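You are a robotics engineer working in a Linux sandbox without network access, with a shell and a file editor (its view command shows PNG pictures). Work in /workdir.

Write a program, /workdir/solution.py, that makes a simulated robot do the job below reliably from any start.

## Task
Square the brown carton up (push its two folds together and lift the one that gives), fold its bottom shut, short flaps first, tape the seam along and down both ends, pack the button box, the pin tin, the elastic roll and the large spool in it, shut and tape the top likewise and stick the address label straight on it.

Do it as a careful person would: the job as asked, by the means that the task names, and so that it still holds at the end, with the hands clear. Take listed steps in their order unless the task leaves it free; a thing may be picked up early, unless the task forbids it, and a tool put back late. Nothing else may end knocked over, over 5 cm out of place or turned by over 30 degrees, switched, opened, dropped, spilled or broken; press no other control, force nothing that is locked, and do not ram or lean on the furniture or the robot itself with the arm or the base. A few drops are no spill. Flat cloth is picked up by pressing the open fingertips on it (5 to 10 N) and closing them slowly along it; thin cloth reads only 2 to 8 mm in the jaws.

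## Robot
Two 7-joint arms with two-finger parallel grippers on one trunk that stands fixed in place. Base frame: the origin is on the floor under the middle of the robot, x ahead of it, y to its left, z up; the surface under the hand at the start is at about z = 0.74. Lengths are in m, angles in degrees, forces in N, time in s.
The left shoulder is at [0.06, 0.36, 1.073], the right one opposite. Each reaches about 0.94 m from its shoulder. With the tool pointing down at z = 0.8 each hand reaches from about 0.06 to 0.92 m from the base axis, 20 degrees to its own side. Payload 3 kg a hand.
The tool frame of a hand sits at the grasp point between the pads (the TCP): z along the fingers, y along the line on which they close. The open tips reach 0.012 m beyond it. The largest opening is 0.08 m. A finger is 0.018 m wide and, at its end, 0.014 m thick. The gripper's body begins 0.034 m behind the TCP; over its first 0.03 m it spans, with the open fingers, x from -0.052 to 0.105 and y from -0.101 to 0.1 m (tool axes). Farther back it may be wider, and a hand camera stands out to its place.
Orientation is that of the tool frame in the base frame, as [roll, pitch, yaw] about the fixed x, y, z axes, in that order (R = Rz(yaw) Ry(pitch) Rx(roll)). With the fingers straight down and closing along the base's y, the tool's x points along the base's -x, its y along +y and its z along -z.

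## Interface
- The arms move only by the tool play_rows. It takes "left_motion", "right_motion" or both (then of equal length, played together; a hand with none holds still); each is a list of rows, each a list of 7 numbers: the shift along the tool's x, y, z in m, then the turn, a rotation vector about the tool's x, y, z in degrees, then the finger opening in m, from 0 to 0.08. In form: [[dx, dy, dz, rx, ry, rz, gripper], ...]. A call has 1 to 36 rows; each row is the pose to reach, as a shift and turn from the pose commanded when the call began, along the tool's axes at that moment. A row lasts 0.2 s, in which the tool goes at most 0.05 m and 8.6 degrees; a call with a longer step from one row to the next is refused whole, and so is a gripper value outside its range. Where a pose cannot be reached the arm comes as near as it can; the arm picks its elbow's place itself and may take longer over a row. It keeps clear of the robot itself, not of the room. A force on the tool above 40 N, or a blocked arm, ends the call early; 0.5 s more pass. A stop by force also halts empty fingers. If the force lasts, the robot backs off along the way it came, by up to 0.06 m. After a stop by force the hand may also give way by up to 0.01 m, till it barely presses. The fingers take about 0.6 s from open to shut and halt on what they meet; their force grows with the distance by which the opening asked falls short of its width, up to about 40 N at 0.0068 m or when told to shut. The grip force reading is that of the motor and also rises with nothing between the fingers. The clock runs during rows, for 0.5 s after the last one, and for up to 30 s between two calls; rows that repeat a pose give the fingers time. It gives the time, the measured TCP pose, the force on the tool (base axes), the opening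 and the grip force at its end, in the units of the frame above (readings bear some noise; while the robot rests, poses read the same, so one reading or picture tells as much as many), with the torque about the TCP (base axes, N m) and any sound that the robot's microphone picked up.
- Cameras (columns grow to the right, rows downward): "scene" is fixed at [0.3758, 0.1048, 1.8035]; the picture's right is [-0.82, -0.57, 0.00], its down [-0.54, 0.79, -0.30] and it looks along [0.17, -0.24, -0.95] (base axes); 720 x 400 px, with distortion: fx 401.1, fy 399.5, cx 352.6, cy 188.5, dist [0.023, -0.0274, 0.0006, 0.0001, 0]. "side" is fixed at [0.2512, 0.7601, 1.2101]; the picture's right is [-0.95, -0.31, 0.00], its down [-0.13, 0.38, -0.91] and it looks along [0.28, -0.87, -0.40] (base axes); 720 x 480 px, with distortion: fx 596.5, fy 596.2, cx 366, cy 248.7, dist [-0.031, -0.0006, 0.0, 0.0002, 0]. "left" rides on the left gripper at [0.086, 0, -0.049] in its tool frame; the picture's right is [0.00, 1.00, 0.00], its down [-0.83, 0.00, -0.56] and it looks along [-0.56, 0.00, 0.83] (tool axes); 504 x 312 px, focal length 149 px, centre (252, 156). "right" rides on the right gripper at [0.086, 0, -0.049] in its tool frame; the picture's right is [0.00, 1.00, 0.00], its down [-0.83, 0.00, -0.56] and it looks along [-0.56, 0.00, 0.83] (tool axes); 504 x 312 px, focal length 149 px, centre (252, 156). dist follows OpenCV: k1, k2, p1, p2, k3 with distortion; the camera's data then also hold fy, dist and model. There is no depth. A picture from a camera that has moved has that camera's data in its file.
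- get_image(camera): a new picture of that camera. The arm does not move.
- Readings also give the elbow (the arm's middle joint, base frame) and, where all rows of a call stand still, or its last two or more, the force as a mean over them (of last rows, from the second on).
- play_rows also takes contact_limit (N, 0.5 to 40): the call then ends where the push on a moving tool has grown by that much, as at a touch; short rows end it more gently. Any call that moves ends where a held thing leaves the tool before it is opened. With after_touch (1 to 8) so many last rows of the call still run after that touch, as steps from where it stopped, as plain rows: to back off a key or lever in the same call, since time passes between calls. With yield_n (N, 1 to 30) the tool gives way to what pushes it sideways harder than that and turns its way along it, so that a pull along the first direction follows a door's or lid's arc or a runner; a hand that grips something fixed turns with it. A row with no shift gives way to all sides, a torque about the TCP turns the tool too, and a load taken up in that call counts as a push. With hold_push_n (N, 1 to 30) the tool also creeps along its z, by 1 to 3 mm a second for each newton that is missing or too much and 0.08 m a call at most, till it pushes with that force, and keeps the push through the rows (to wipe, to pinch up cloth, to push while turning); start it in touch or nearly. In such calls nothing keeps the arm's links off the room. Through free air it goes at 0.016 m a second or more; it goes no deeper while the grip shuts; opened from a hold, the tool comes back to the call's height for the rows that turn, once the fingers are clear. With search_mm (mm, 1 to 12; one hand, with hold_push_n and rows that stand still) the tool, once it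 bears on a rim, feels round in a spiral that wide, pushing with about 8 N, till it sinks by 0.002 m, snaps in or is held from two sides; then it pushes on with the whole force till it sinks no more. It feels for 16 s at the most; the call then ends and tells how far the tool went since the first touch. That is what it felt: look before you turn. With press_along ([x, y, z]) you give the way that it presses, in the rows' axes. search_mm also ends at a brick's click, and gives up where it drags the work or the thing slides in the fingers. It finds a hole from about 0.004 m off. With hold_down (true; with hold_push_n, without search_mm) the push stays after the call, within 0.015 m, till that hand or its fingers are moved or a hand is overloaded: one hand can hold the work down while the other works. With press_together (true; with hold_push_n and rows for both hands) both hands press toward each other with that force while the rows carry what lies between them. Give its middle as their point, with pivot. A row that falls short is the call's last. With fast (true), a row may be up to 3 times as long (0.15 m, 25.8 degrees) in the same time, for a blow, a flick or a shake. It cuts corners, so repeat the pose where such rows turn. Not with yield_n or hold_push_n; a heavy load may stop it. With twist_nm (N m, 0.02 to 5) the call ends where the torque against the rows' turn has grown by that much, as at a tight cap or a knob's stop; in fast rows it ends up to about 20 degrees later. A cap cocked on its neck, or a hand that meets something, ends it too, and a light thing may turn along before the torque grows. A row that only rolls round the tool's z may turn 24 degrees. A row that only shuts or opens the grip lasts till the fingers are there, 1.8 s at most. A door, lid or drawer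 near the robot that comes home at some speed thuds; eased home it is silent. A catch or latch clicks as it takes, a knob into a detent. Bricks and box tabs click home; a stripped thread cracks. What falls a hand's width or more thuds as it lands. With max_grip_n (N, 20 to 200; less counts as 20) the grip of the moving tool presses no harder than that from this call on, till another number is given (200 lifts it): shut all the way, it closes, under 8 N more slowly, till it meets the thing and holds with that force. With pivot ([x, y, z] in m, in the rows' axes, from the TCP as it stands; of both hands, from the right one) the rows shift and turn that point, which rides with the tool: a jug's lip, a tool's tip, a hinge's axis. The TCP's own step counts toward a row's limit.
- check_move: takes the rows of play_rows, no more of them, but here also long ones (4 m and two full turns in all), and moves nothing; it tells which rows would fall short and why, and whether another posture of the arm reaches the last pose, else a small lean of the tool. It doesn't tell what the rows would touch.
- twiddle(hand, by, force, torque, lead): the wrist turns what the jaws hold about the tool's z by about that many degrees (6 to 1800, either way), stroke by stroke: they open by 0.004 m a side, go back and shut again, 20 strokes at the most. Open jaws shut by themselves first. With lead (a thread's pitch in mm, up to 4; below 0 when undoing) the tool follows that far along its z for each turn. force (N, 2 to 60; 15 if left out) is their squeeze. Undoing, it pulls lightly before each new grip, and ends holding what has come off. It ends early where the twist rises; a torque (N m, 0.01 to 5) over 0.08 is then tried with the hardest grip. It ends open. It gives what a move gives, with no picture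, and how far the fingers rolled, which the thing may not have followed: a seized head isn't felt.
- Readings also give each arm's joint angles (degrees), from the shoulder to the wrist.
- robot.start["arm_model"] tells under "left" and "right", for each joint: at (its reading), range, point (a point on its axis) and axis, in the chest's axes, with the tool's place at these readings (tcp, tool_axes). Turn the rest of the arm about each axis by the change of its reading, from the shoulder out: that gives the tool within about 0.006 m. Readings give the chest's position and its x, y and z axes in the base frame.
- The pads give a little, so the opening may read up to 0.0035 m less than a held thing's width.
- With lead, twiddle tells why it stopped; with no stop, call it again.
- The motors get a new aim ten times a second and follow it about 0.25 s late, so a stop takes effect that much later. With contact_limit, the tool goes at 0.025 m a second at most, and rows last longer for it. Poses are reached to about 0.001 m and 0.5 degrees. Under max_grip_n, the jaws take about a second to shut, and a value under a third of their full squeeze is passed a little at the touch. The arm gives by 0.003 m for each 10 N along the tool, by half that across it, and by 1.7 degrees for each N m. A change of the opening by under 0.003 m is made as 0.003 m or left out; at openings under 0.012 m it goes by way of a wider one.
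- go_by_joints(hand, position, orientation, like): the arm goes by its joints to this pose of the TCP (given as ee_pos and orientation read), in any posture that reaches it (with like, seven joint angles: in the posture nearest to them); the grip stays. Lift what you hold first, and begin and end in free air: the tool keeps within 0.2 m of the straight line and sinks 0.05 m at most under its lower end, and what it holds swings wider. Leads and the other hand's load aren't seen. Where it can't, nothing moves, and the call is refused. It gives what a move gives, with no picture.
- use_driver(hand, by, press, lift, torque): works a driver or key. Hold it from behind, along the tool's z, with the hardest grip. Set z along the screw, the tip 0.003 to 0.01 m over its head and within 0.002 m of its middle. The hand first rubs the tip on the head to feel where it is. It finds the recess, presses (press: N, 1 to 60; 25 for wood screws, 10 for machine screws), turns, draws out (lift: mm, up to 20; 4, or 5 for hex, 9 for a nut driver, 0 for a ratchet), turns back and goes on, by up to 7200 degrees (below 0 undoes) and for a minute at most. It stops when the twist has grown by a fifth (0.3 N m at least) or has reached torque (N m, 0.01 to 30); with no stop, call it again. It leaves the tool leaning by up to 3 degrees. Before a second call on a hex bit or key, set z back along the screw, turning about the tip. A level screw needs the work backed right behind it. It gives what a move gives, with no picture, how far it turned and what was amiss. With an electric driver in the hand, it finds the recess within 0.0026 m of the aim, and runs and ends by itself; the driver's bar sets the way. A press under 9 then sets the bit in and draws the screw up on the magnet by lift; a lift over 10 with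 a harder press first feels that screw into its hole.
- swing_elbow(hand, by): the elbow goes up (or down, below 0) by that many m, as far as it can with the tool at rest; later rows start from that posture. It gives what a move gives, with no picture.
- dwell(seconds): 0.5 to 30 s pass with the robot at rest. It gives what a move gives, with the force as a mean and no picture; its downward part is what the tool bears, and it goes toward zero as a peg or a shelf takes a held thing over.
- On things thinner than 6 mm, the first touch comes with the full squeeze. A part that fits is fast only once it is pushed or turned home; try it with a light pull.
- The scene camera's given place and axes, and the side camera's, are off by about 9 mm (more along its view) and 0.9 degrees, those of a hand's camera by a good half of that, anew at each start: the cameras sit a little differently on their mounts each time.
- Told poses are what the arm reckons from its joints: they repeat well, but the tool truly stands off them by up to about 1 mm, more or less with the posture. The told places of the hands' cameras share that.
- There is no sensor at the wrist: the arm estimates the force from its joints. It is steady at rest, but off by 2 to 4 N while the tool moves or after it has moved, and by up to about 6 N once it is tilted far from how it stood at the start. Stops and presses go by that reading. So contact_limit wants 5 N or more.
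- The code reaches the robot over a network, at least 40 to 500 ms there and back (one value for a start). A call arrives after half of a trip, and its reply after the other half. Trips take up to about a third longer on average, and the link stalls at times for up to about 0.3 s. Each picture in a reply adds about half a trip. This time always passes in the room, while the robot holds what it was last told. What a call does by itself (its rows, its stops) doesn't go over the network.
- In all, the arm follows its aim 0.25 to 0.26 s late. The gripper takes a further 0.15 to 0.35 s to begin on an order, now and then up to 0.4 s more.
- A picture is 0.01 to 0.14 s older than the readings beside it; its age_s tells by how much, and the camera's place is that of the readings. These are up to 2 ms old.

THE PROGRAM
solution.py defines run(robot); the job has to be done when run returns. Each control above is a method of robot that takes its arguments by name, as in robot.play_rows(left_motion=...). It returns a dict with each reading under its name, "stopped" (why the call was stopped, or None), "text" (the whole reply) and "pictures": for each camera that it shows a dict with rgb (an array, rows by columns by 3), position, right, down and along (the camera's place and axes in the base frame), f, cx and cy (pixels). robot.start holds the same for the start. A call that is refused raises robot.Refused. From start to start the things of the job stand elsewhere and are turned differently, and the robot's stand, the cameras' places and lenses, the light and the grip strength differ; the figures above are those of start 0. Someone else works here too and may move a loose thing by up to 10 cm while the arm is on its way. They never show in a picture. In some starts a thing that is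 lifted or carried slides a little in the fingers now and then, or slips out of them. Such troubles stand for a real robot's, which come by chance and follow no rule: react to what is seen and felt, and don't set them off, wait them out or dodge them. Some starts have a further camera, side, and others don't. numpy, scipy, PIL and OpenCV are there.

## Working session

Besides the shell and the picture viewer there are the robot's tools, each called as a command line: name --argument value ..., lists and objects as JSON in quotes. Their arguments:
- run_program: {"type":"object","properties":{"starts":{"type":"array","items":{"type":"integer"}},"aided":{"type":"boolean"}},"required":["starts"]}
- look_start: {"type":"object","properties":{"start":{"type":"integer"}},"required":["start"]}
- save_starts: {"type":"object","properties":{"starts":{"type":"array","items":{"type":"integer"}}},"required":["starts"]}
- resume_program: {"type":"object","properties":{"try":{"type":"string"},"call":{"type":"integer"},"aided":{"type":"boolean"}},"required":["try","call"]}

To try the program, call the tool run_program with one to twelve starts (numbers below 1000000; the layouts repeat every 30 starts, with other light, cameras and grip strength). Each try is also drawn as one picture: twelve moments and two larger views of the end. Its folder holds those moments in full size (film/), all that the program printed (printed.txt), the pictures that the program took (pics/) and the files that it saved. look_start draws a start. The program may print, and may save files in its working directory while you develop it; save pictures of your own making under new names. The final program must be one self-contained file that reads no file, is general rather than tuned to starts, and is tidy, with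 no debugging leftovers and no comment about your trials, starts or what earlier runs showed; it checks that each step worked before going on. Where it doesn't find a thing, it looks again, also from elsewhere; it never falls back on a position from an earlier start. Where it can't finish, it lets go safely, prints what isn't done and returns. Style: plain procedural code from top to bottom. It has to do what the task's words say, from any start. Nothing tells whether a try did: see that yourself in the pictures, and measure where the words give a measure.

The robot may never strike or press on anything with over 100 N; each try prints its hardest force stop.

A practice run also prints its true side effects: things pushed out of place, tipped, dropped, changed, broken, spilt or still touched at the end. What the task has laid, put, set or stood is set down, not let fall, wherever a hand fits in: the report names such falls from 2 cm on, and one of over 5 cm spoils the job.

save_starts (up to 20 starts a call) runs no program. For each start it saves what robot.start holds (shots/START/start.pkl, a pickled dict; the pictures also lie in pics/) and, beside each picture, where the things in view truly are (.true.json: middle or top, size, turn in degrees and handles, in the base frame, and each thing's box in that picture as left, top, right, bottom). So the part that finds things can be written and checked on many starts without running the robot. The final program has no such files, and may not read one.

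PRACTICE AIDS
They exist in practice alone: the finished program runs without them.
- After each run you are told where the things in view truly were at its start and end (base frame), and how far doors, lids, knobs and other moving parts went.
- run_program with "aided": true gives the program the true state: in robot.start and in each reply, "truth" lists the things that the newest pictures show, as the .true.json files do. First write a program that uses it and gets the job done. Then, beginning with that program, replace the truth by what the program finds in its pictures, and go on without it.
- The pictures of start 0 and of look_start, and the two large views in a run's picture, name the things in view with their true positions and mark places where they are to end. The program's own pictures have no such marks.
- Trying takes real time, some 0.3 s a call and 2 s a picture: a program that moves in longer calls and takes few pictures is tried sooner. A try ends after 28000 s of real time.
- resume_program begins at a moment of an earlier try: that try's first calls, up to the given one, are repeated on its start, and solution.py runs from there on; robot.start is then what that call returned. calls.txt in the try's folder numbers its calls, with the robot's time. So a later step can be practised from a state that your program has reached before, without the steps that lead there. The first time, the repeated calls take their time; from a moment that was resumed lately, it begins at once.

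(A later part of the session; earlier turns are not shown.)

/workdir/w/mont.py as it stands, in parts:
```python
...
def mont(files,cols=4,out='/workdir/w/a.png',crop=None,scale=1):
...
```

```bash
cd /workdir; cat src/90_run.py; cat w/mont.py; ls runs/125_start186 runs/125_start186/film; tail -n 25 runs/125_start186/calls.txt | cut -c1-220
```

```text
# ---------------------------------------------------------------- the job

def find_things():
    survey()
    plan_places()


def place_flat():
    rest("left")
    for _ in range(5):
        drag_flat()
        see_carton(THINGS["flat carton"])
        off = S["carton"] - S["flat spot"]
        if np.hypot(*off[:2]) < 0.02 and abs(off[2]) < 3.5:
            return
    raise Trouble("the flat carton does not slide to its place")


def open_carton():
    opened = 0
    for attempt in range(4):
        if not opened:
            place_flat()
        square_up(opened, attempt > 0)
        opened = see_tube()
        if opened > 70:
            return
    raise Trouble("the carton does not stay square")


def turn_bottom_up():
    tip_over(HALF_LONG + CARD / 2, (-0.02, 0.042), -25, (0.0735, 0.155, 0.1205))
    S["carton"] = at(S["carton"], 90)
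    see_carton(carton(BOTTOM_UP, 0, 0))


def swing_to(height, short, goal):
    for _ in range(3):
        swing_round(height, goal)
        see_carton(carton(height, 0, short))
        off = S["carton"] - goal
        if np.hypot(*off[:2]) < 0.012 and abs(off[2]) < 6:
            return
    raise Trouble("the carton does not slide to its place")


def fold_shut(height):
    fold_short_flaps(height)
    see_carton(carton(height, 0, 50))
    creased = np.zeros(2, bool)
    for first in (1, -1, 1, -1):
        crease_short_flaps(height, first=first)
        views = see_carton(carton(height, 0, 85))
        creased |= flap_angles(views, height, 0, 85, X) >= 78
        if creased.all():
            break
    else:
        raise Trouble("the short flaps do not stay down")
    swing_to(height, 85, taping_place(height))
    shut_long_flaps(height)


def tape_shut(height):
    for attempt in range(3):
        if attempt:
            shut_long_flaps(height)
        bring_gun(height)
        whole = False
        try:
            whole = tape_seam(height)
            put_back("right")
        except Lost:
            find_lost_gun()
            take_gun()
            put_back("right")
        del S["gun's place"]
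        if seam_is_taped(see_carton(carton(height, 90 if whole else 60, 90)), height) and (whole or attempt == 2):
            if not whole:
                print("The seam is taped, but no strip ran down both ends in one piece.")
            return
    raise Trouble("the tape does not cover the seam")


def turn_upright():
    tip_over(HALF_SHORT + CARD / 2, (-0.02, 0.02), -25, (0.1205, 0.172, 0.104))
    tip_over(HALF_SHORT + CARD / 2, (-0.03, 0.02), -80, (0.104, 0.132, 0.0535))
    see_carton(carton(UPRIGHT, 0, 0))


def pack_all():
    farthest = PACKING["button box"][3]
    if not within_reach("left", S["carton"] + farthest) and within_reach("left", S["pack spot"] + farthest):
        swing_to(UPRIGHT, 0, S["pack spot"])
    spread_long_flaps()
    hand = "left" if within_reach("left", S["carton"] + farthest - 0.005 * X) else "right"
    if hand == "right":
        go("left", ASIDE)
    y, shares = S["carton"][1], {}
    for name in ITEMS * 2:
        if name in S["waiting"]:
            shares = pack(hand, name, shares)
    if S["waiting"]:
        raise Trouble(f"the fingers do not get round the {S['waiting'][0]}")
    if abs(S["carton"][1] - y) > 0.03:
        slide_open_carton(hand, y)


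def stand_flaps_up():
    angles = vec(-87, -87)
    for _ in range(6):
        angles = flap_angles(see_carton(carton(UPRIGHT, angles, 0)), UPRIGHT, angles, 0, Y)
        if angles.min() > -30:
            return swing_to(UPRIGHT, 0, at(S["spot"], 90))
        go("left", ASIDE)
        which = int(angles[1] <= -30)
        raise_long_flap(1 - 2 * which, angles[which])
        angles[which] = -12
    raise Trouble("the long flaps do not stand up")


def stick_label():
    take_label()
    lay_label()
    if not label_is_straight(see_carton(carton(UPRIGHT, 90, 90))):
        raise Trouble("the label is not to be seen lying straight on the carton")


def let_go():
    """Sets down what the hands hold, opens them and lifts them clear."""
    if S["lifted"]:
        move(**{hand: (place_of(hand) - 0.15 * Z, None) for hand in HANDS}, step=0.004, contact_limit=8, may_stop=True)
        move(**{hand: (place_of(hand) + 0.04 * SIDE[hand] * Y, None) for hand in HANDS}, step=0.005, may_stop=True)
    for hand in HANDS:
        if hand not in S["picked"]:
            go(hand, opening=max(width(hand), 0.03), hold=3, may_stop=True)
        go(hand, at(place_of(hand), max(place_of(hand)[2], 1.03)), step=0.02, may_stop=True)
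    for hand in list(S["picked"]):
        go(hand, at(S["picked"][hand][0], 1.0), S["picked"][hand][1], step=0.02)
        put_back(hand)


STEPS = (("finding the things", find_things),
         ("squaring the carton up", open_carton),
         ("turning it bottom up", turn_bottom_up),
         ("folding its bottom shut", lambda: fold_shut(BOTTOM_UP)),
         ("taping its bottom", lambda: tape_shut(BOTTOM_UP)),
         ("turning it upright", turn_upright),
         ("packing", pack_all),
         ("standing its flaps up", stand_flaps_up),
         ("folding its top shut", lambda: fold_shut(UPRIGHT)),
         ("taping its top", lambda: tape_shut(UPRIGHT)),
         ("labelling", stick_label))


def run(robot):
    begin(robot)
    for done, (_, step) in enumerate(STEPS):
        try:
            step()
        except (Trouble, robot.Refused) as trouble:
            print(f"Stopped: {trouble}. Not done: {', '.join(name for name, _ in STEPS[done:])}.")
            try:
                let_go()
            except (Trouble, robot.Refused) as trouble:
                print(f"The hands could not be cleared: {trouble}.")
            return
import sys,cv2,numpy as np
def mont(files,cols=4,out='/workdir/w/a.png',crop=None,scale=1):
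    ims=[]
    for f in files:
        im=cv2.imread(f) if isinstance(f,str) else f
        if crop: im=im[crop[0]:crop[1],crop[2]:crop[3]]
        im=cv2.resize(im,None,fx=scale,fy=scale).copy()
        if isinstance(f,str): cv2.putText(im,f.split('start')[-1][:14],(2,12),0,0.45,(0,255,0),1)
        ims.append(im)
    while len(ims)%cols: ims.append(np.zeros_like(ims[0]))
    cv2.imwrite(out,np.vstack([np.hstack(ims[i:i+cols]) for i in range(0,len(ims),cols)]))
runs/125_start186:
calls.txt
film
film.png
pics
printed.txt
solution.py

runs/125_start186/film:
00_0s.png
01_47s.png
02_70s.png
03_108s.png
04_137s.png
05_195s.png
06_254s.png
07_364s.png
08_453s.png
09_633s.png
10_748s.png
11_845s.png
347 777.1 s play_rows
348 779.7 s play_rows
349 786.7 s play_rows
350 788.7 s play_rows
351 789.9 s play_rows
352 793.1 s play_rows
353 794.1 s go_by_joints
354 795.7 s go_by_joints
355 796.0 s get_image
356 796.6 s get_image
357 801.9 s play_rows
358 809.7 s play_rows
359 812.9 s play_rows
360 818.1 s go_by_joints
361 819.5 s play_rows
362 827.4 s play_rows
363 831.1 s play_rows
364 833.3 s play_rows
365 837.1 s go_by_joints
366 837.4 s get_image
367 838.0 s get_image
368 840.0 s play_rows
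369 842.7 s play_rows
370 844.3 s play_rows
371 845.3 s play_rows
```

```bash
cd /workdir; grep -n "def see_held_carton" -A32 src/40_finding.py; grep -n "def see_carton" -A45 src/40_finding.py; grep -n "def see_tube" -A30 src/40_finding.py; grep -n "def look_around" -A25 src/*.py; for s in 186 209; do ls runs/125_start$s/pics | grep png | tail -n 8; done; tail -n 22 runs/125_start209/calls.txt; cat runs/125_start191/calls.txt | tail -n 40; ls runs/125_start191/pics | grep png
cd w; python -c "
from mont import mont
import glob,cv2
fs=[]
for s in (186,209):
    p=sorted(glob.glob('../runs/125_start%d/pics/*.png'%s))[-6:]
    fs+=[cv2.resize(cv2.imread(f),(600,360)) for f in p]
mont(fs,3)
"
```

```text
117:def see_held_carton(height):
118-    """Updates the pose of the carton whose long flaps the left hand holds down."""
119-    rest("right")
120-    pose, score = fit([look(hand) for hand in HANDS], carton(height, 90, 90), S["carton"], 0.014, 7)
121-    if score < GOOD - 0.1:
122-        raise Trouble("the long flaps are not shut")
123-    S["carton"] = pose
124-
125-
126-def see_tube():
127-    """Updates the pose of the carton that lies on a long wall, and returns how far its short walls have risen."""
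128-    rest(*HANDS)
129-    views = [look(hand) for hand in HANDS]
130-    for angles, enough in (((85,), GOOD + 0.1), ((0, 16, 26, 35, 45, 60, 85), GOOD),
131-                           (range(0, 90, 4), GOOD - 0.07)):
132-        fits = [(spot_carton(views, tube(a) if a else THINGS["flat carton"]), a) for a in angles]
133-        (pose, score), angle = max(fits, key=lambda found: found[0][1])
134-        if score > enough:
135-            S["carton"] = pose
136-            return angle
137-    raise Trouble("the carton does not look as it should")
138-
139-
140-def flap_angles(views, height, long, short, pair):
141-    """How far the long (pair is Y) or short (X) flaps are turned in, judged by their free edges."""
142-    faces, found = carton(height, long, short)[1], []
143-    for way in (pair, -pair):
144-        others = [face for face in faces if not np.allclose(face[0], flap(height, way, 0)[0])]
145-        angles = np.arange(-110, 120, 2)
146-        fits = [scores(views, (edges(*face[[1, 2, 3, 0]]), others + [face]), S["carton"])[0]
147-                for face in (flap(height, way, angle) for angle in angles)]
148-        found.append(angles[np.argmax(fits)])
149-    return np.array(found)
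103:def see_carton(thing):
104-    """Updates the carton's pose from both cameras, the hands standing back. Returns the views."""
105-    rest(*HANDS)
106-    views = [look(hand) for hand in HANDS]
107-    pose, score = spot_carton(views, thing)
108-    if score < GOOD:
109-        views = look_from(*[(place_of(hand) + vec(-0.08, -0.08 * SIDE[hand], 0.05), None) for hand in HANDS])
110-        pose, score = spot_carton(views, thing)
111-    if score < GOOD:
112-        raise Trouble("the carton does not look as it should")
113-    S["carton"] = pose
114-    return views
115-
116-
117-def see_held_carton(height):
118-    """Updates the pose of the carton whose long flaps the left hand holds down."""
119-    rest("right")
120-    pose, score = fit([look(hand) for hand in HANDS], carton(height, 90, 90), S["carton"], 0.014, 7)
121-    if score < GOOD - 0.1:
122-        raise Trouble("the long flaps are not shut")
123-    S["carton"] = pose
124-
125-
126-def see_tube():
127-    """Updates the pose of the carton that lies on a long wall, and returns how far its short walls have risen."""
128-    rest(*HANDS)
129-    views = [look(hand) for hand in HANDS]
130-    for angles, enough in (((85,), GOOD + 0.1), ((0, 16, 26, 35, 45, 60, 85), GOOD),
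131-                           (range(0, 90, 4), GOOD - 0.07)):
132-        fits = [(spot_carton(views, tube(a) if a else THINGS["flat carton"]), a) for a in angles]
133-        (pose, score), angle = max(fits, key=lambda found: found[0][1])
134-        if score > enough:
135-            S["carton"] = pose
136-            return angle
137-    raise Trouble("the carton does not look as it should")
138-
139-
140-def flap_angles(views, height, long, short, pair):
141-    """How far the long (pair is Y) or short (X) flaps are turned in, judged by their free edges."""
142-    faces, found = carton(height, long, short)[1], []
143-    for way in (pair, -pair):
144-        others = [face for face in faces if not np.allclose(face[0], flap(height, way, 0)[0])]
145-        angles = np.arange(-110, 120, 2)
146-        fits = [scores(views, (edges(*face[[1, 2, 3, 0]]), others + [face]), S["carton"])[0]
147-                for face in (flap(height, way, angle) for angle in angles)]
148-        found.append(angles[np.argmax(fits)])
126:def see_tube():
127-    """Updates the pose of the carton that lies on a long wall, and returns how far its short walls have risen."""
128-    rest(*HANDS)
129-    views = [look(hand) for hand in HANDS]
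130-    for angles, enough in (((85,), GOOD + 0.1), ((0, 16, 26, 35, 45, 60, 85), GOOD),
131-                           (range(0, 90, 4), GOOD - 0.07)):
132-        fits = [(spot_carton(views, tube(a) if a else THINGS["flat carton"]), a) for a in angles]
133-        (pose, score), angle = max(fits, key=lambda found: found[0][1])
134-        if score > enough:
135-            S["carton"] = pose
136-            return angle
137-    raise Trouble("the carton does not look as it should")
138-
139-
140-def flap_angles(views, height, long, short, pair):
141-    """How far the long (pair is Y) or short (X) flaps are turned in, judged by their free edges."""
142-    faces, found = carton(height, long, short)[1], []
143-    for way in (pair, -pair):
144-        others = [face for face in faces if not np.allclose(face[0], flap(height, way, 0)[0])]
145-        angles = np.arange(-110, 120, 2)
146-        fits = [scores(views, (edges(*face[[1, 2, 3, 0]]), others + [face]), S["carton"])[0]
147-                for face in (flap(height, way, angle) for angle in angles)]
148-        found.append(angles[np.argmax(fits)])
149-    return np.array(found)
150-
151-
152-def relative(points, pose):
153-    """The inverse of placed."""
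154-    return (points - at(pose, TABLE)) @ rot(Z, pose[2])
155-
156-
src/40_finding.py:200:def look_around(hand, name):
src/40_finding.py-201-    """Searches for a thing that is not where it was, from high over several places. Tells as what it was found."""
src/40_finding.py-202-    def view_from(back, aside, z=1.06):
src/40_finding.py-203-        go(hand, vec(middle[0] - back, middle[1] + aside * SIDE[hand], z), rot(Y, 18) @ down(0), may_stop=True)
src/40_finding.py-204-        return without_others(look(hand)) if name in PACKING else look(hand)
src/40_finding.py-205-
src/40_finding.py-206-    middle = at(vec(S["edge"] + 0.2, S[name][1]), S[name][2])
src/40_finding.py-207-    go(hand, at(place_of(hand), max(place_of(hand)[2], 1.0)), opening=0.08, may_stop=True)
src/40_finding.py-208-    views = [view_from(0.1, 0), view_from(0.03, 0.14)]
src/40_finding.py-209-    form = (find_any_form(views, name, middle, 0.3, GOOD + 0.08)
src/40_finding.py-210-            or find_any_form(views + [view_from(0.06, -0.12)], name, middle, 0.3, GOOD + 0.08))
src/40_finding.py-211-    if not form:
src/40_finding.py-212-        # From low and well to its own side, the hand sees under the carton's spread flap.
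src/40_finding.py-213-        form = find_any_form([view_from(0.13, 0.15, 0.98), view_from(0, 0.17, 0.98)], name, middle, 0.3, GOOD)
src/40_finding.py-214-    if not form:
src/40_finding.py-215-        raise Trouble(f"the {name} is not to be seen")
src/40_finding.py-216-    return form
src/40_finding.py-217-
src/40_finding.py-218-
src/40_finding.py-219-def still_there(eye, name):
src/40_finding.py-220-    """Looks at a thing again and updates its pose. Tells whether it lies about where it did."""
src/40_finding.py-221-    before = S[name]
src/40_finding.py-222-    pose, score = fit([look(eye)], as_it_lies(name), before, 0.016, spans_of(name, 0, 9)[2])
src/40_finding.py-223-    if score < GOOD - 0.07:
src/40_finding.py-224-        return False
src/40_finding.py-225-    S[name] = at(pose, before[2]) if name in ROUND else pose
370_left.png
371_right.png
393_left.png
394_right.png
405_left.png
406_right.png
417_left.png
418_right.png
371_left.png
372_right.png
394_left.png
395_right.png
406_left.png
407_right.png
418_left.png
419_right.png
351 778.2 s play_rows
352 779.4 s play_rows
353 783.3 s play_rows
354 784.4 s go_by_joints
355 787.3 s go_by_joints
356 787.6 s get_image
357 788.1 s get_image
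358 792.6 s play_rows
359 800.4 s play_rows
360 803.6 s play_rows
361 808.3 s go_by_joints
362 809.7 s play_rows
363 817.5 s play_rows
364 820.7 s play_rows
365 822.7 s play_rows
366 826.0 s go_by_joints
367 826.2 s get_image
368 826.8 s get_image
369 828.8 s play_rows
370 831.4 s play_rows
371 832.9 s play_rows
372 833.9 s play_rows
1 2.0 s play_rows
2 2.0 s get_image
3 2.3 s get_image
4 4.9 s play_rows
5 4.9 s get_image
6 5.1 s get_image
7 7.5 s play_rows
8 7.6 s get_image
9 7.8 s get_image
10 19.7 s play_rows
11 19.8 s get_image
12 20.0 s get_image
13 24.0 s play_rows
14 24.1 s get_image
15 24.3 s get_image
16 30.5 s play_rows
17 31.8 s go_by_joints
18 33.5 s go_by_joints
19 34.3 s play_rows
20 34.3 s get_image
21 36.1 s play_rows
22 36.2 s get_image
23 37.1 s play_rows
24 39.1 s play_rows
25 40.4 s play_rows
26 47.2 s play_rows
27 48.5 s play_rows
28 52.7 s play_rows
29 53.5 s go_by_joints
30 55.1 s go_by_joints
31 55.1 s get_image
32 55.4 s get_image
33 57.6 s play_rows
34 57.7 s get_image
35 57.9 s get_image
36 60.3 s play_rows
37 61.1 s play_rows
38 63.2 s play_rows
39 64.0 s play_rows
000_left.png
000_right.png
000_scene.png
000_side.png
002_left.png
003_right.png
005_left.png
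006_right.png
009_left.png
010_right.png
013_left.png
014_right.png
016_left.png
017_right.png
023_left.png
026_left.png
037_left.png
038_right.png
040_left.png
042_right.png
```

View /workdir/w/a.png

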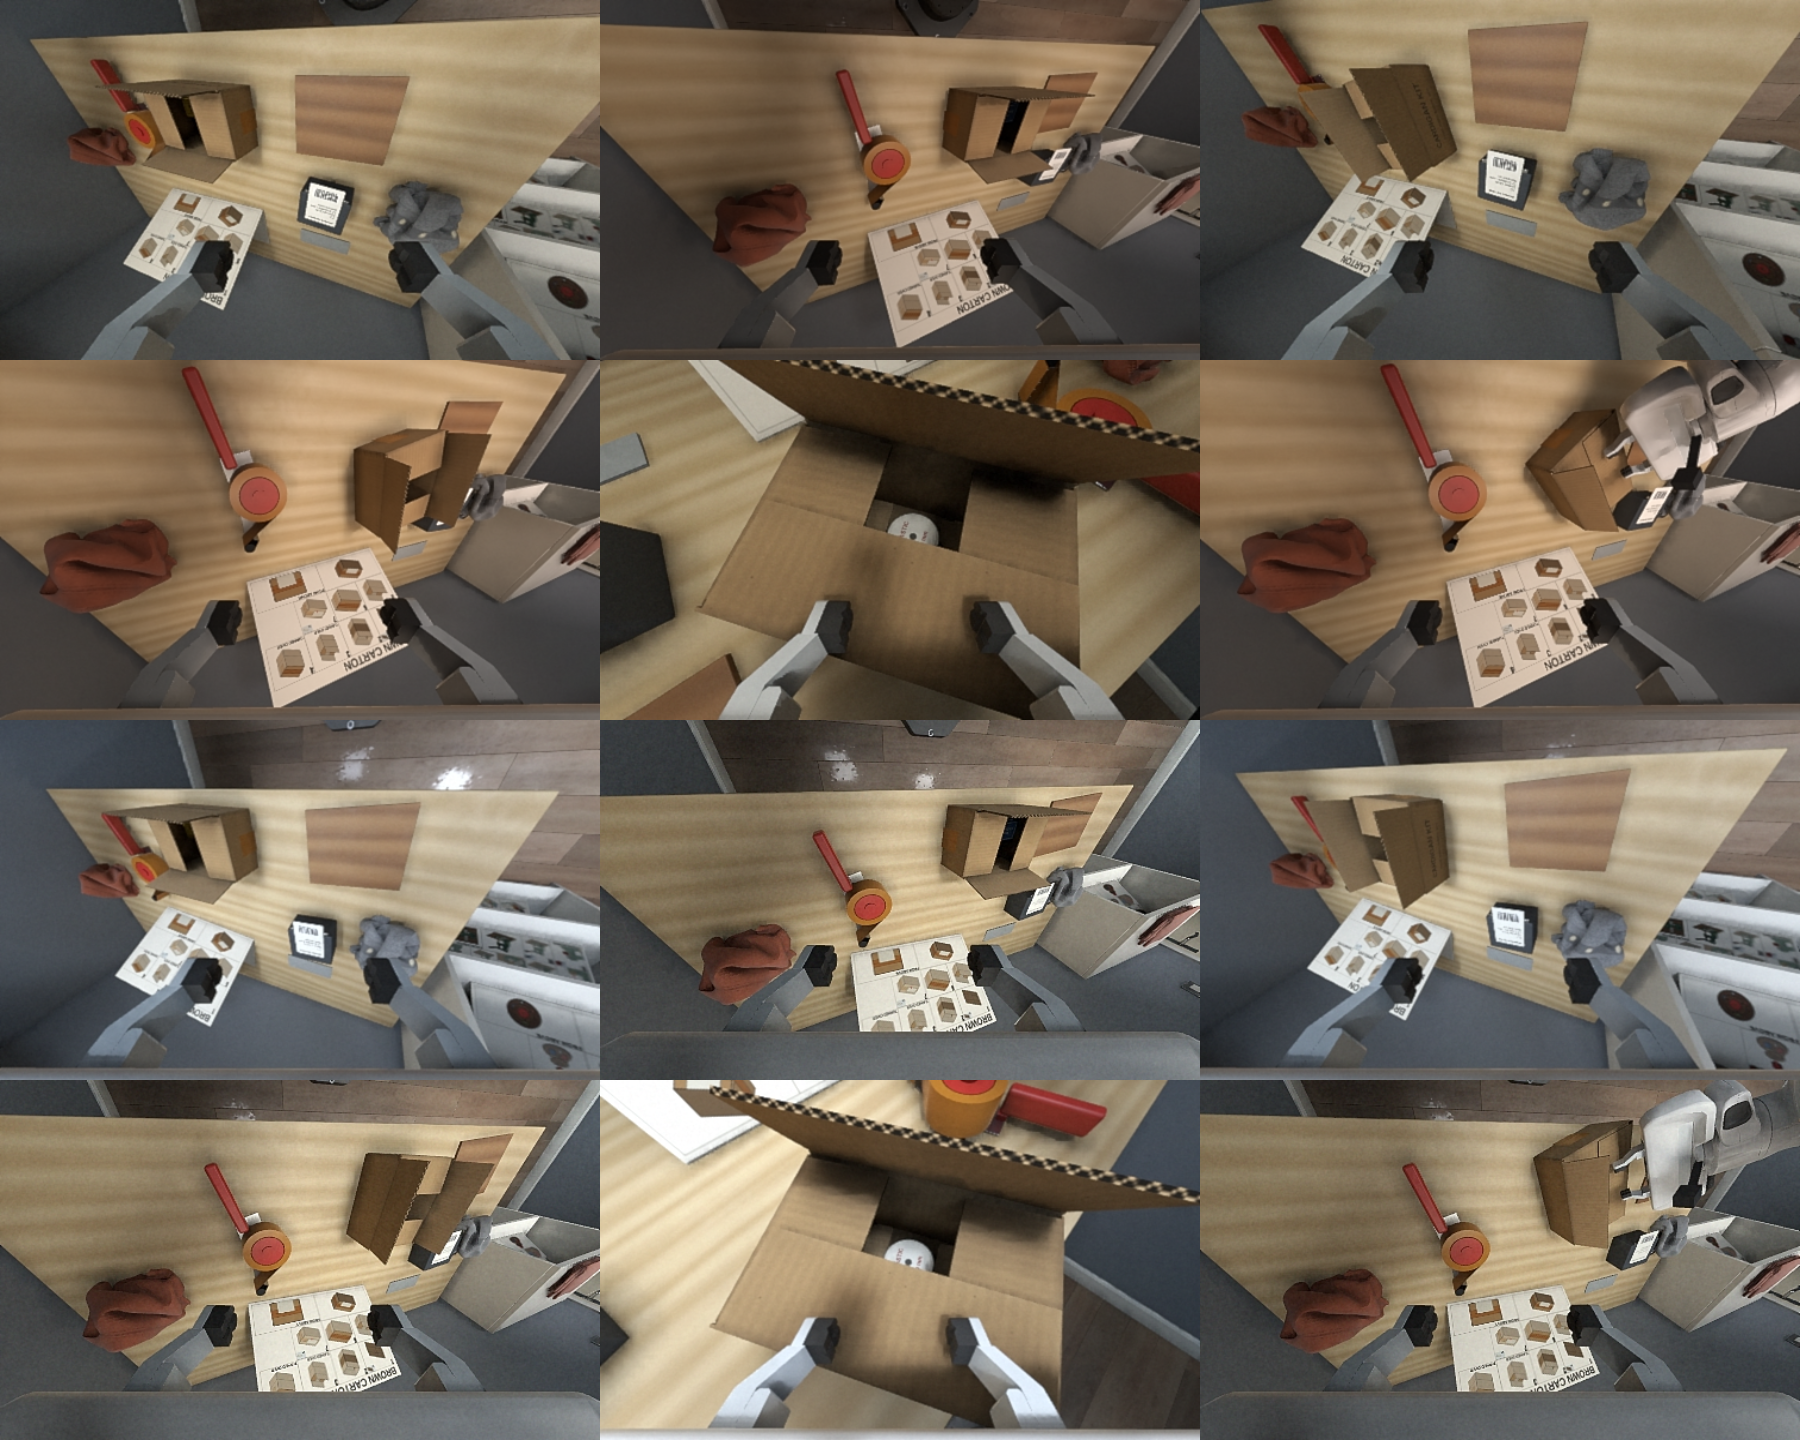

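```bash
cd /workdir; grep -n "def spot_carton" -A16 src/40_finding.py; grep -n "def rest" -A22 src/*.py | cut -d- -f3-; grep -n "def close_in" -A28 src/*.py | cut -d- -f3-; grep -n "def find_any_form" -A16 src/*.py | cut -d- -f3-; grep -n "see_held_carton" src/*.py; cat src/7*pack*.py 2>/dev/null || ls src; tail -n 16 runs/125_start187/calls.txt
cd w; python -c "
from mont import mont
import glob,cv2
fs=[]
for s in (191,187):
    p=sorted(glob.glob('../runs/125_start%d/pics/*.png'%s))[-5:]+sorted(glob.glob('../runs/125_start%d/film/*.png'%s))[-1:]
    fs+=[cv2.resize(cv2.imread(f),(600,360)) for f in p]
mont(fs,3)
"
```

```text
94:def spot_carton(views, thing, span=0.024):
95-    """The carton's pose and score: near where it should be, else anywhere around."""
96-    near = fit(views, thing, S["carton"], span, 8)
97-    if near[1] > GOOD + 0.12:
98-        return near
99-    far = find(views, thing, S["carton"], (0.14, 0.14, 45))
100-    return far if far[1] > near[1] + 0.05 else near
101-
102-
103-def see_carton(thing):
104-    """Updates the carton's pose from both cameras, the hands standing back. Returns the views."""
105-    rest(*HANDS)
106-    views = [look(hand) for hand in HANDS]
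107-    pose, score = spot_carton(views, thing)
108-    if score < GOOD:
109-        views = look_from(*[(place_of(hand) + vec(-0.08, -0.08 * SIDE[hand], 0.05), None) for hand in HANDS])
110-        pose, score = spot_carton(views, thing)
src/40_finding.py:78:def rest_pose(hand):
    """Clear of the carton, with the camera turned to it."""
    x, y, _ = S["carton"]
    return vec(np.clip(x - 0.04, 0.42, 0.56), y + SIDE[hand] * 0.34, 1.08), rot(X, -SIDE[hand] * 20) @ down(0)


src/40_finding.py:84:def rest(*hands):
    hands = [hand for hand in hands if np.linalg.norm(place_of(hand) - rest_pose(hand)[0]) > 0.04
             or angle_between(turn_of(hand), rest_pose(hand)[1]) > 5]
    if hands:
        move(**{hand: [(at(place_of(hand), max(place_of(hand)[2], 1.05)), None), (rest_pose(hand)[0], None, 0.08)]
                for hand in hands}, may_stop=True)
    for hand in hands:
        reach(hand, *rest_pose(hand))


def spot_carton(views, thing, span=0.024):
    """The carton's pose and score: near where it should be, else anywhere around."""
    near = fit(views, thing, S["carton"], span, 8)
    if near[1] > GOOD + 0.12:
        return near
    far = find(views, thing, S["carton"], (0.14, 0.14, 45))
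    return far if far[1] > near[1] + 0.05 else near


def see_carton(thing):
    """Updates the carton's pose from both cameras, the hands standing back. Returns the views."""
    rest(*HANDS)
    views = [look(hand) for hand in HANDS]
src/40_finding.py:229:def close_in(hand, name, viewpoint, rises, eye=None):
    """Comes down on a thing, looking at each of the rises, and starts anew wherever it is not as expected."""
    for _ in range(4):
        reach(hand, *viewpoint(name, rises[0]))
        for rise in rises:
            if go(hand, *viewpoint(name, rise), 0.08, step=0.03, may_stop=True) or not still_there(eye or hand, name):
                break
        else:
            return name
        name = look_around(hand, name)
    raise Trouble(f"the {name} does not stay where it is seen")
src/40_finding.py:183:def find_any_form(views, name, middle, span, enough):
    """Finds in which way a thing lies, and where. A place where no view shows its own colours does not count."""
    forms = next((forms for forms in FORMS if name in forms), [name])
    found = {}
    for form in forms:
        model, faces = THINGS[form]
        pose, score = find(views, THINGS[form], middle, (min(span, 0.25), *spans_of(form, span, 180)[1:]), doubt=1)
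        colours = model[(model[:, 6] >= 0) & (model[:, 7] > 0)], faces
        if score > enough and any(scores([view], colours, pose)[0] > 0.03 for view in views):
            found[form] = score + 0.04 * (form == forms[0]), pose
    if not found:
        return None
    form = max(found, key=lambda form: found[form][0])
    S[form] = at(found[form][1], wrap(found[form][1][2]))
    return form


src/40_finding.py:117:def see_held_carton(height):
src/50_carton.py:216:        see_held_carton(height)
src/60_tape.py:138:            see_held_carton(height)
# ---------------------------------------------------------------- packing

RIM = TABLE + UPRIGHT

# Each item's width in the jaws, its height, where it is gripped (behind its middle and below its top),
# and the grip's pose in the carton.
PACKING = {"button box": (0.048, 0.024, (0.012, 0.001), vec(0.046, 0.012, 0)),
           "box on its edge": (0.024, 0.048, (0.012, 0.008), vec(0.046, 0.012, 0)),
           "box on its end": (0.024, 0.07, (0.005, 0.012), vec(0.046, 0.012, 0)),
           "pin tin": (0.044, 0.02, (0.012, 0.0005), vec(-0.046, 0.014, -180)),
           "tin on its edge": (0.02, 0.044, (0.012, 0.008), vec(-0.046, 0.014, -180)),
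           "tin on its end": (0.02, 0.06, (0.005, 0.012), vec(-0.046, 0.014, -180)),
           "elastic roll": (0.054, 0.024, (0, 0.001), vec(-0.002, -0.022, -45)),
           "roll on its rim": (0.024, 0.054, (0, 0.018), vec(-0.002, -0.022, 0)),
           "large spool": (0.04, 0.056, (0, 0.006), vec(-0.002, 0.029, -45)),
           "fallen spool": (0.056, 0.04, (0, 0.008), vec(0.003, 0.012, 0))}

# Each item's colour, and the least share of the carton's floor that it covers.
SHOWS = {"button box": ("blue", 0.03), "pin tin": ("yellow", 0.01), "elastic roll": ("grey", 0.03),
         "large spool": ("grey", 0.03)}


def spread_long_flaps():
    """Bends both long flaps far out and down, so that they stay level and a hand can come down to the rim.

    The fingertips roll on the flaps without sliding, which keeps the light carton in its place.
    """
    def pose(angle, gap=0.0, rise=0.0):
        yaw, poses = S["carton"][2], {}
        radius = np.interp(angle, (15, 45, 75, 105, 156), (0.053, 0.0485, 0.0452, 0.044, 0.051))
        for hand in HANDS:
            outward = SIDE[hand] * heading(yaw + 90)
            R = rot(heading(yaw), -SIDE[hand] * 15) @ down(yaw - SIDE[hand] * 90)
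            poses[hand] = on_flap(at(S["carton"], RIM + rise) + outward * HALF_SHORT, -outward, angle, radius, R, gap)
        return poses

    for _ in range(3):
        both([pose(0, -0.05, 0.12), pose(0, 0.012, 0.04)])
        both([pose(0, 0.012)], step=0.015)
        if not both([pose(a) for a in np.linspace(0, 156, 24)], step=0.008, hold=15, may_stop=True):
            both([pose(a) for a in np.linspace(156, 80, 10)] + [pose(80, 0.02, 0.1)], step=0.02)
        if flap_angles(see_carton(carton(UPRIGHT, -87, 0)), UPRIGHT, -87, 0, Y).max() < -50:
            return
    raise Trouble("the long flaps do not stay spread")


def raise_long_flap(side, lying):
    """Stands a long flap up again from the angle at which it lies, turning it between the right fingers."""
    hinge, yaw = placed(vec(0.03, side * (HALF_SHORT - 0.004), UPRIGHT), S["carton"]), S["carton"][2]

    def way(angle):
        return rot(heading(yaw), side * angle) @ Z

    def gap(angle, lean):
        return 0.025 * np.tan(np.radians(lean - angle))

    def pose(angle, lean, depth):
        """The flap's edge on the outer finger, depth from its tip; angle and lean count inwards from the upright."""
        p = hinge + FLAP * way(angle) + (TIP - depth) * way(lean) + gap(angle, lean) / 2 * way(lean + 90)
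        return p, rot(heading(yaw), side * lean) @ down(yaw)

    lean = np.clip(lying + 55, -38, 0)
    over = pose(lying, lean, -0.1)
    move(right=[(at(over[0], 1.0), None, 0.066), over, pose(lying, lean, -0.015)])
    go("right", *pose(lying, lean, 0.026), step=0.012)
    go("right", opening=min(gap(lying, lean) + CARD, 0.066), hold=2)
    move(right=[pose(lean - np.degrees(np.arctan((g - CARD) / 0.025)), lean, 0.023) + (g,)
                for g in np.arange(0.013, min(gap(lying, lean), 0.064), 0.004)[::-1]], step=0.003)
    go("right", *pose(lean, lean, 0.021), 0.0, step=0.004, hold=3)
    if 0.001 < width("right") < 0.008:
        move(right=[pose(a, a, 0.021) for a in np.linspace(lean, 28, 7)[1:]], turn=5, hold=20, may_stop=True)
        move(right=[pose(a, a, 0.021) for a in (15, 0, -12)])
        lean = -12
    go("right", opening=0.04, hold=2)
    go("right", *pose(lean, lean, -0.08))


def clearance(p, R, opening, points):
    """How far the fingers, the body and the camera of a hand stay from these points."""
    q = (points - p) @ R
    q[:, 1] = abs(q[:, 1])
    parts = (((0, opening / 2 + 0.01, -0.012), (0.01, 0.01, 0.024)), ((-0.012, 0, -0.066), (0.04, 0.1, 0.03)),
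             ((0.07, 0, -0.066), (0.04, 0.022, 0.03)))
    return min((abs(q - middle) - half).max(1).min() for middle, half in parts)


def open_top():
    return placed(grid(HALF_LONG, HALF_SHORT + FLAP, UPRIGHT, 21), S["carton"])


def item_grip(hand, name, rise):
    """The hand rise over its grip on an item, turned, leant and opened so that it clears everything around."""
    size, height, (behind, below) = PACKING[name][:3]
    around = np.vstack([placed(grid(0.07, 0.06, LABEL_HEIGHT, 15) + 0.014 * X, S["label"]), open_top(),
                        *map(outline, S["waiting"])])
    first = wrap(SIDE[hand] * S[name][2] + 45, 180) - 45
    yaws = (-45, -90, 0, -135, 45) if name in ROUND else [yaw for yaw in (first, first - 180) if yaw < 80]
    grips = [(at(S[name] - behind * heading(yaw), TABLE + BOARD - sunk(name) + height - below),
              rot(heading(yaw), lean) @ down(yaw), size + play)
             for play in (0.02, 0.013, 0.008) for lean in (0, 8, -8) for yaw in SIDE[hand] * np.array(yaws)]
    p, R, opening = max(grips, key=lambda grip: min(0.001, clearance(*grip, around)))
    return p + rise * Z, R, opening


def see_open_carton(hand):
    """Updates the pose of the carton that this hand packs, and leaves it room for that."""
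    see_carton(carton(UPRIGHT, -87, 0))
    if hand == "right":
        go("left", ASIDE)


def slide_open_carton(hand, y):
    rest(*HANDS)
    swing_round(UPRIGHT, vec(S["carton"][0], y, S["carton"][2]), -X)
    see_open_carton(hand)


def make_room(hand, name):
    """Slides the carton aside where an item has come to lie too near it for the hand."""
    x, y, _ = S["carton"]
    asides = [aside for aside in y - np.sign(S[name][1] - y) * vec(0.09, 0.07, 0.05, 0.03)
              if aside > S["right limit"] + 0.095 and within_reach(hand, (x + max(PACKING[name][3][0], 0), aside))]
    if asides and clearance(*item_grip(hand, name, 0), open_top()) < -0.004:
        slide_open_carton(hand, asides[0])


def grip_item(hand, name):
    """Comes down on an item and grips it lightly. Tells whether it is held; if not, the fingers are clear again."""
    go(hand, *item_grip(hand, name, 0.03), step=0.012, hold=2, may_stop=True)
    if not go(hand, *item_grip(hand, name, 0), step=0.006, hold=1, contact_limit=8, may_stop=True):
        go(hand, opening=0.0, hold=6, max_grip_n=20)
        if abs(width(hand) - PACKING[name][0]) < 0.007:
            S["picked"][hand] = S["pose"][hand]
            return True
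        go(hand, opening=item_grip(hand, name, 0)[2], hold=4)
    shift(hand, 0.1 * Z)
    return False


def take_item(hand, name):
    """Finds an item and grips it. Tells as what it was found, or None if the fingers do not get round it."""
    for _ in range(2):
        make_room(hand, name)
        name = close_in(hand, name, lambda name, rise: item_grip(hand, name, rise)[:2], (0.135, 0.045))
        if grip_item(hand, name):
            return name
        name = find_any_form([look(hand)], name, S[name], 0.04, GOOD) or name
        see_open_carton(hand)
    return None


def let_into_carton(hand, name):
    """Carries the held item over the carton and lets it in, as low as the hand can go; else it takes it back."""
    size, height, _, goal = PACKING[name]
    goal, carry = goal * (1, SIDE[hand], SIDE[hand]), RIM + 0.04 + height

    def over_carton(share, z, aside=0.0):
        return at(placed(at(goal * share, 0), S["carton"]) + aside * Y, z), down(S["carton"][2] + goal[2])

    shift(hand, 0.02 * Z, step=0.006)
    move(**{hand: [(at(place_of(hand), carry), None), over_carton(0.7, carry, 0.2), over_carton(0.7, carry)]},
         step=0.025)
    move(**{hand: [over_carton(0.7, RIM + 0.015), over_carton(1, RIM - 0.01)]}, step=0.012)
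    for limit in (7, 12):
        go(hand, *over_carton(1, RIM - 0.04), step=0.003, contact_limit=limit, may_stop=True)
        if place_of(hand)[2] < RIM - 0.0325:
            break
    if place_of(hand)[2] - height > TABLE + 0.056:
        move(**{hand: [(at(place_of(hand), carry), None), (at(S["picked"][hand][0], carry), None)]}, step=0.025)
        put_back(hand)
        see_open_carton(hand)
        return False
    del S["picked"][hand]
    go(hand, opening=size + 0.006, hold=4, max_grip_n=200)
    move(**{hand: [over_carton(0.7, RIM + 0.015), over_carton(0.7, RIM + 0.055)]}, step=0.025)
    return True


def colours_in_carton(hand):
    """Looks into the carton from above and tells how much of its floor shows each colour."""
    over = placed(vec(0.03, 0, 0.26), S["carton"])
    go(hand, at(place_of(hand), 0.96), may_stop=True)
    go(hand, over, down(S["carton"][2]), 0.08, may_stop=True)
    view = look(hand)
    shift(hand, 0.2 * Y)
    floor = project(view, placed(grid(HALF_LONG - 0.006, HALF_SHORT - 0.006, 0.025, 40), S["carton"]))
    return {colour: np.mean(sample(view["maps"][map_of(colour)], floor) > 0) for colour in COLOURS}


def pack(hand, item, before):
    """Puts an item in the carton, or leaves it waiting. Takes and returns the shares of the colours in there."""
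    name, (colour, least) = item, SHOWS[item]
    S["waiting"].remove(item)
    for _ in range(6):
        name = take_item(hand, name)
        if name is None:
            S["waiting"].append(item)
            return before
        try:
            if let_into_carton(hand, name):
                return colours_in_carton(hand)
            continue
        except Lost:
            S["picked"].pop(hand, None)
        S[name] = at(place_of(hand), S[name][2])
        now = colours_in_carton(hand)
        if now[colour] > before.get(colour, 0) + least:
            return now
        name = look_around(hand, name)
    raise Trouble(f"the {name} does not get into the carton")
246 535.1 s play_rows
247 537.3 s play_rows
248 540.2 s play_rows
249 541.7 s play_rows
250 547.8 s play_rows
251 552.9 s play_rows
252 555.4 s play_rows
253 556.9 s play_rows
254 557.8 s play_rows
255 560.3 s play_rows
256 565.4 s play_rows
257 569.9 s play_rows
258 572.8 s play_rows
259 575.7 s play_rows
260 579.0 s play_rows
261 580.7 s play_rows
```

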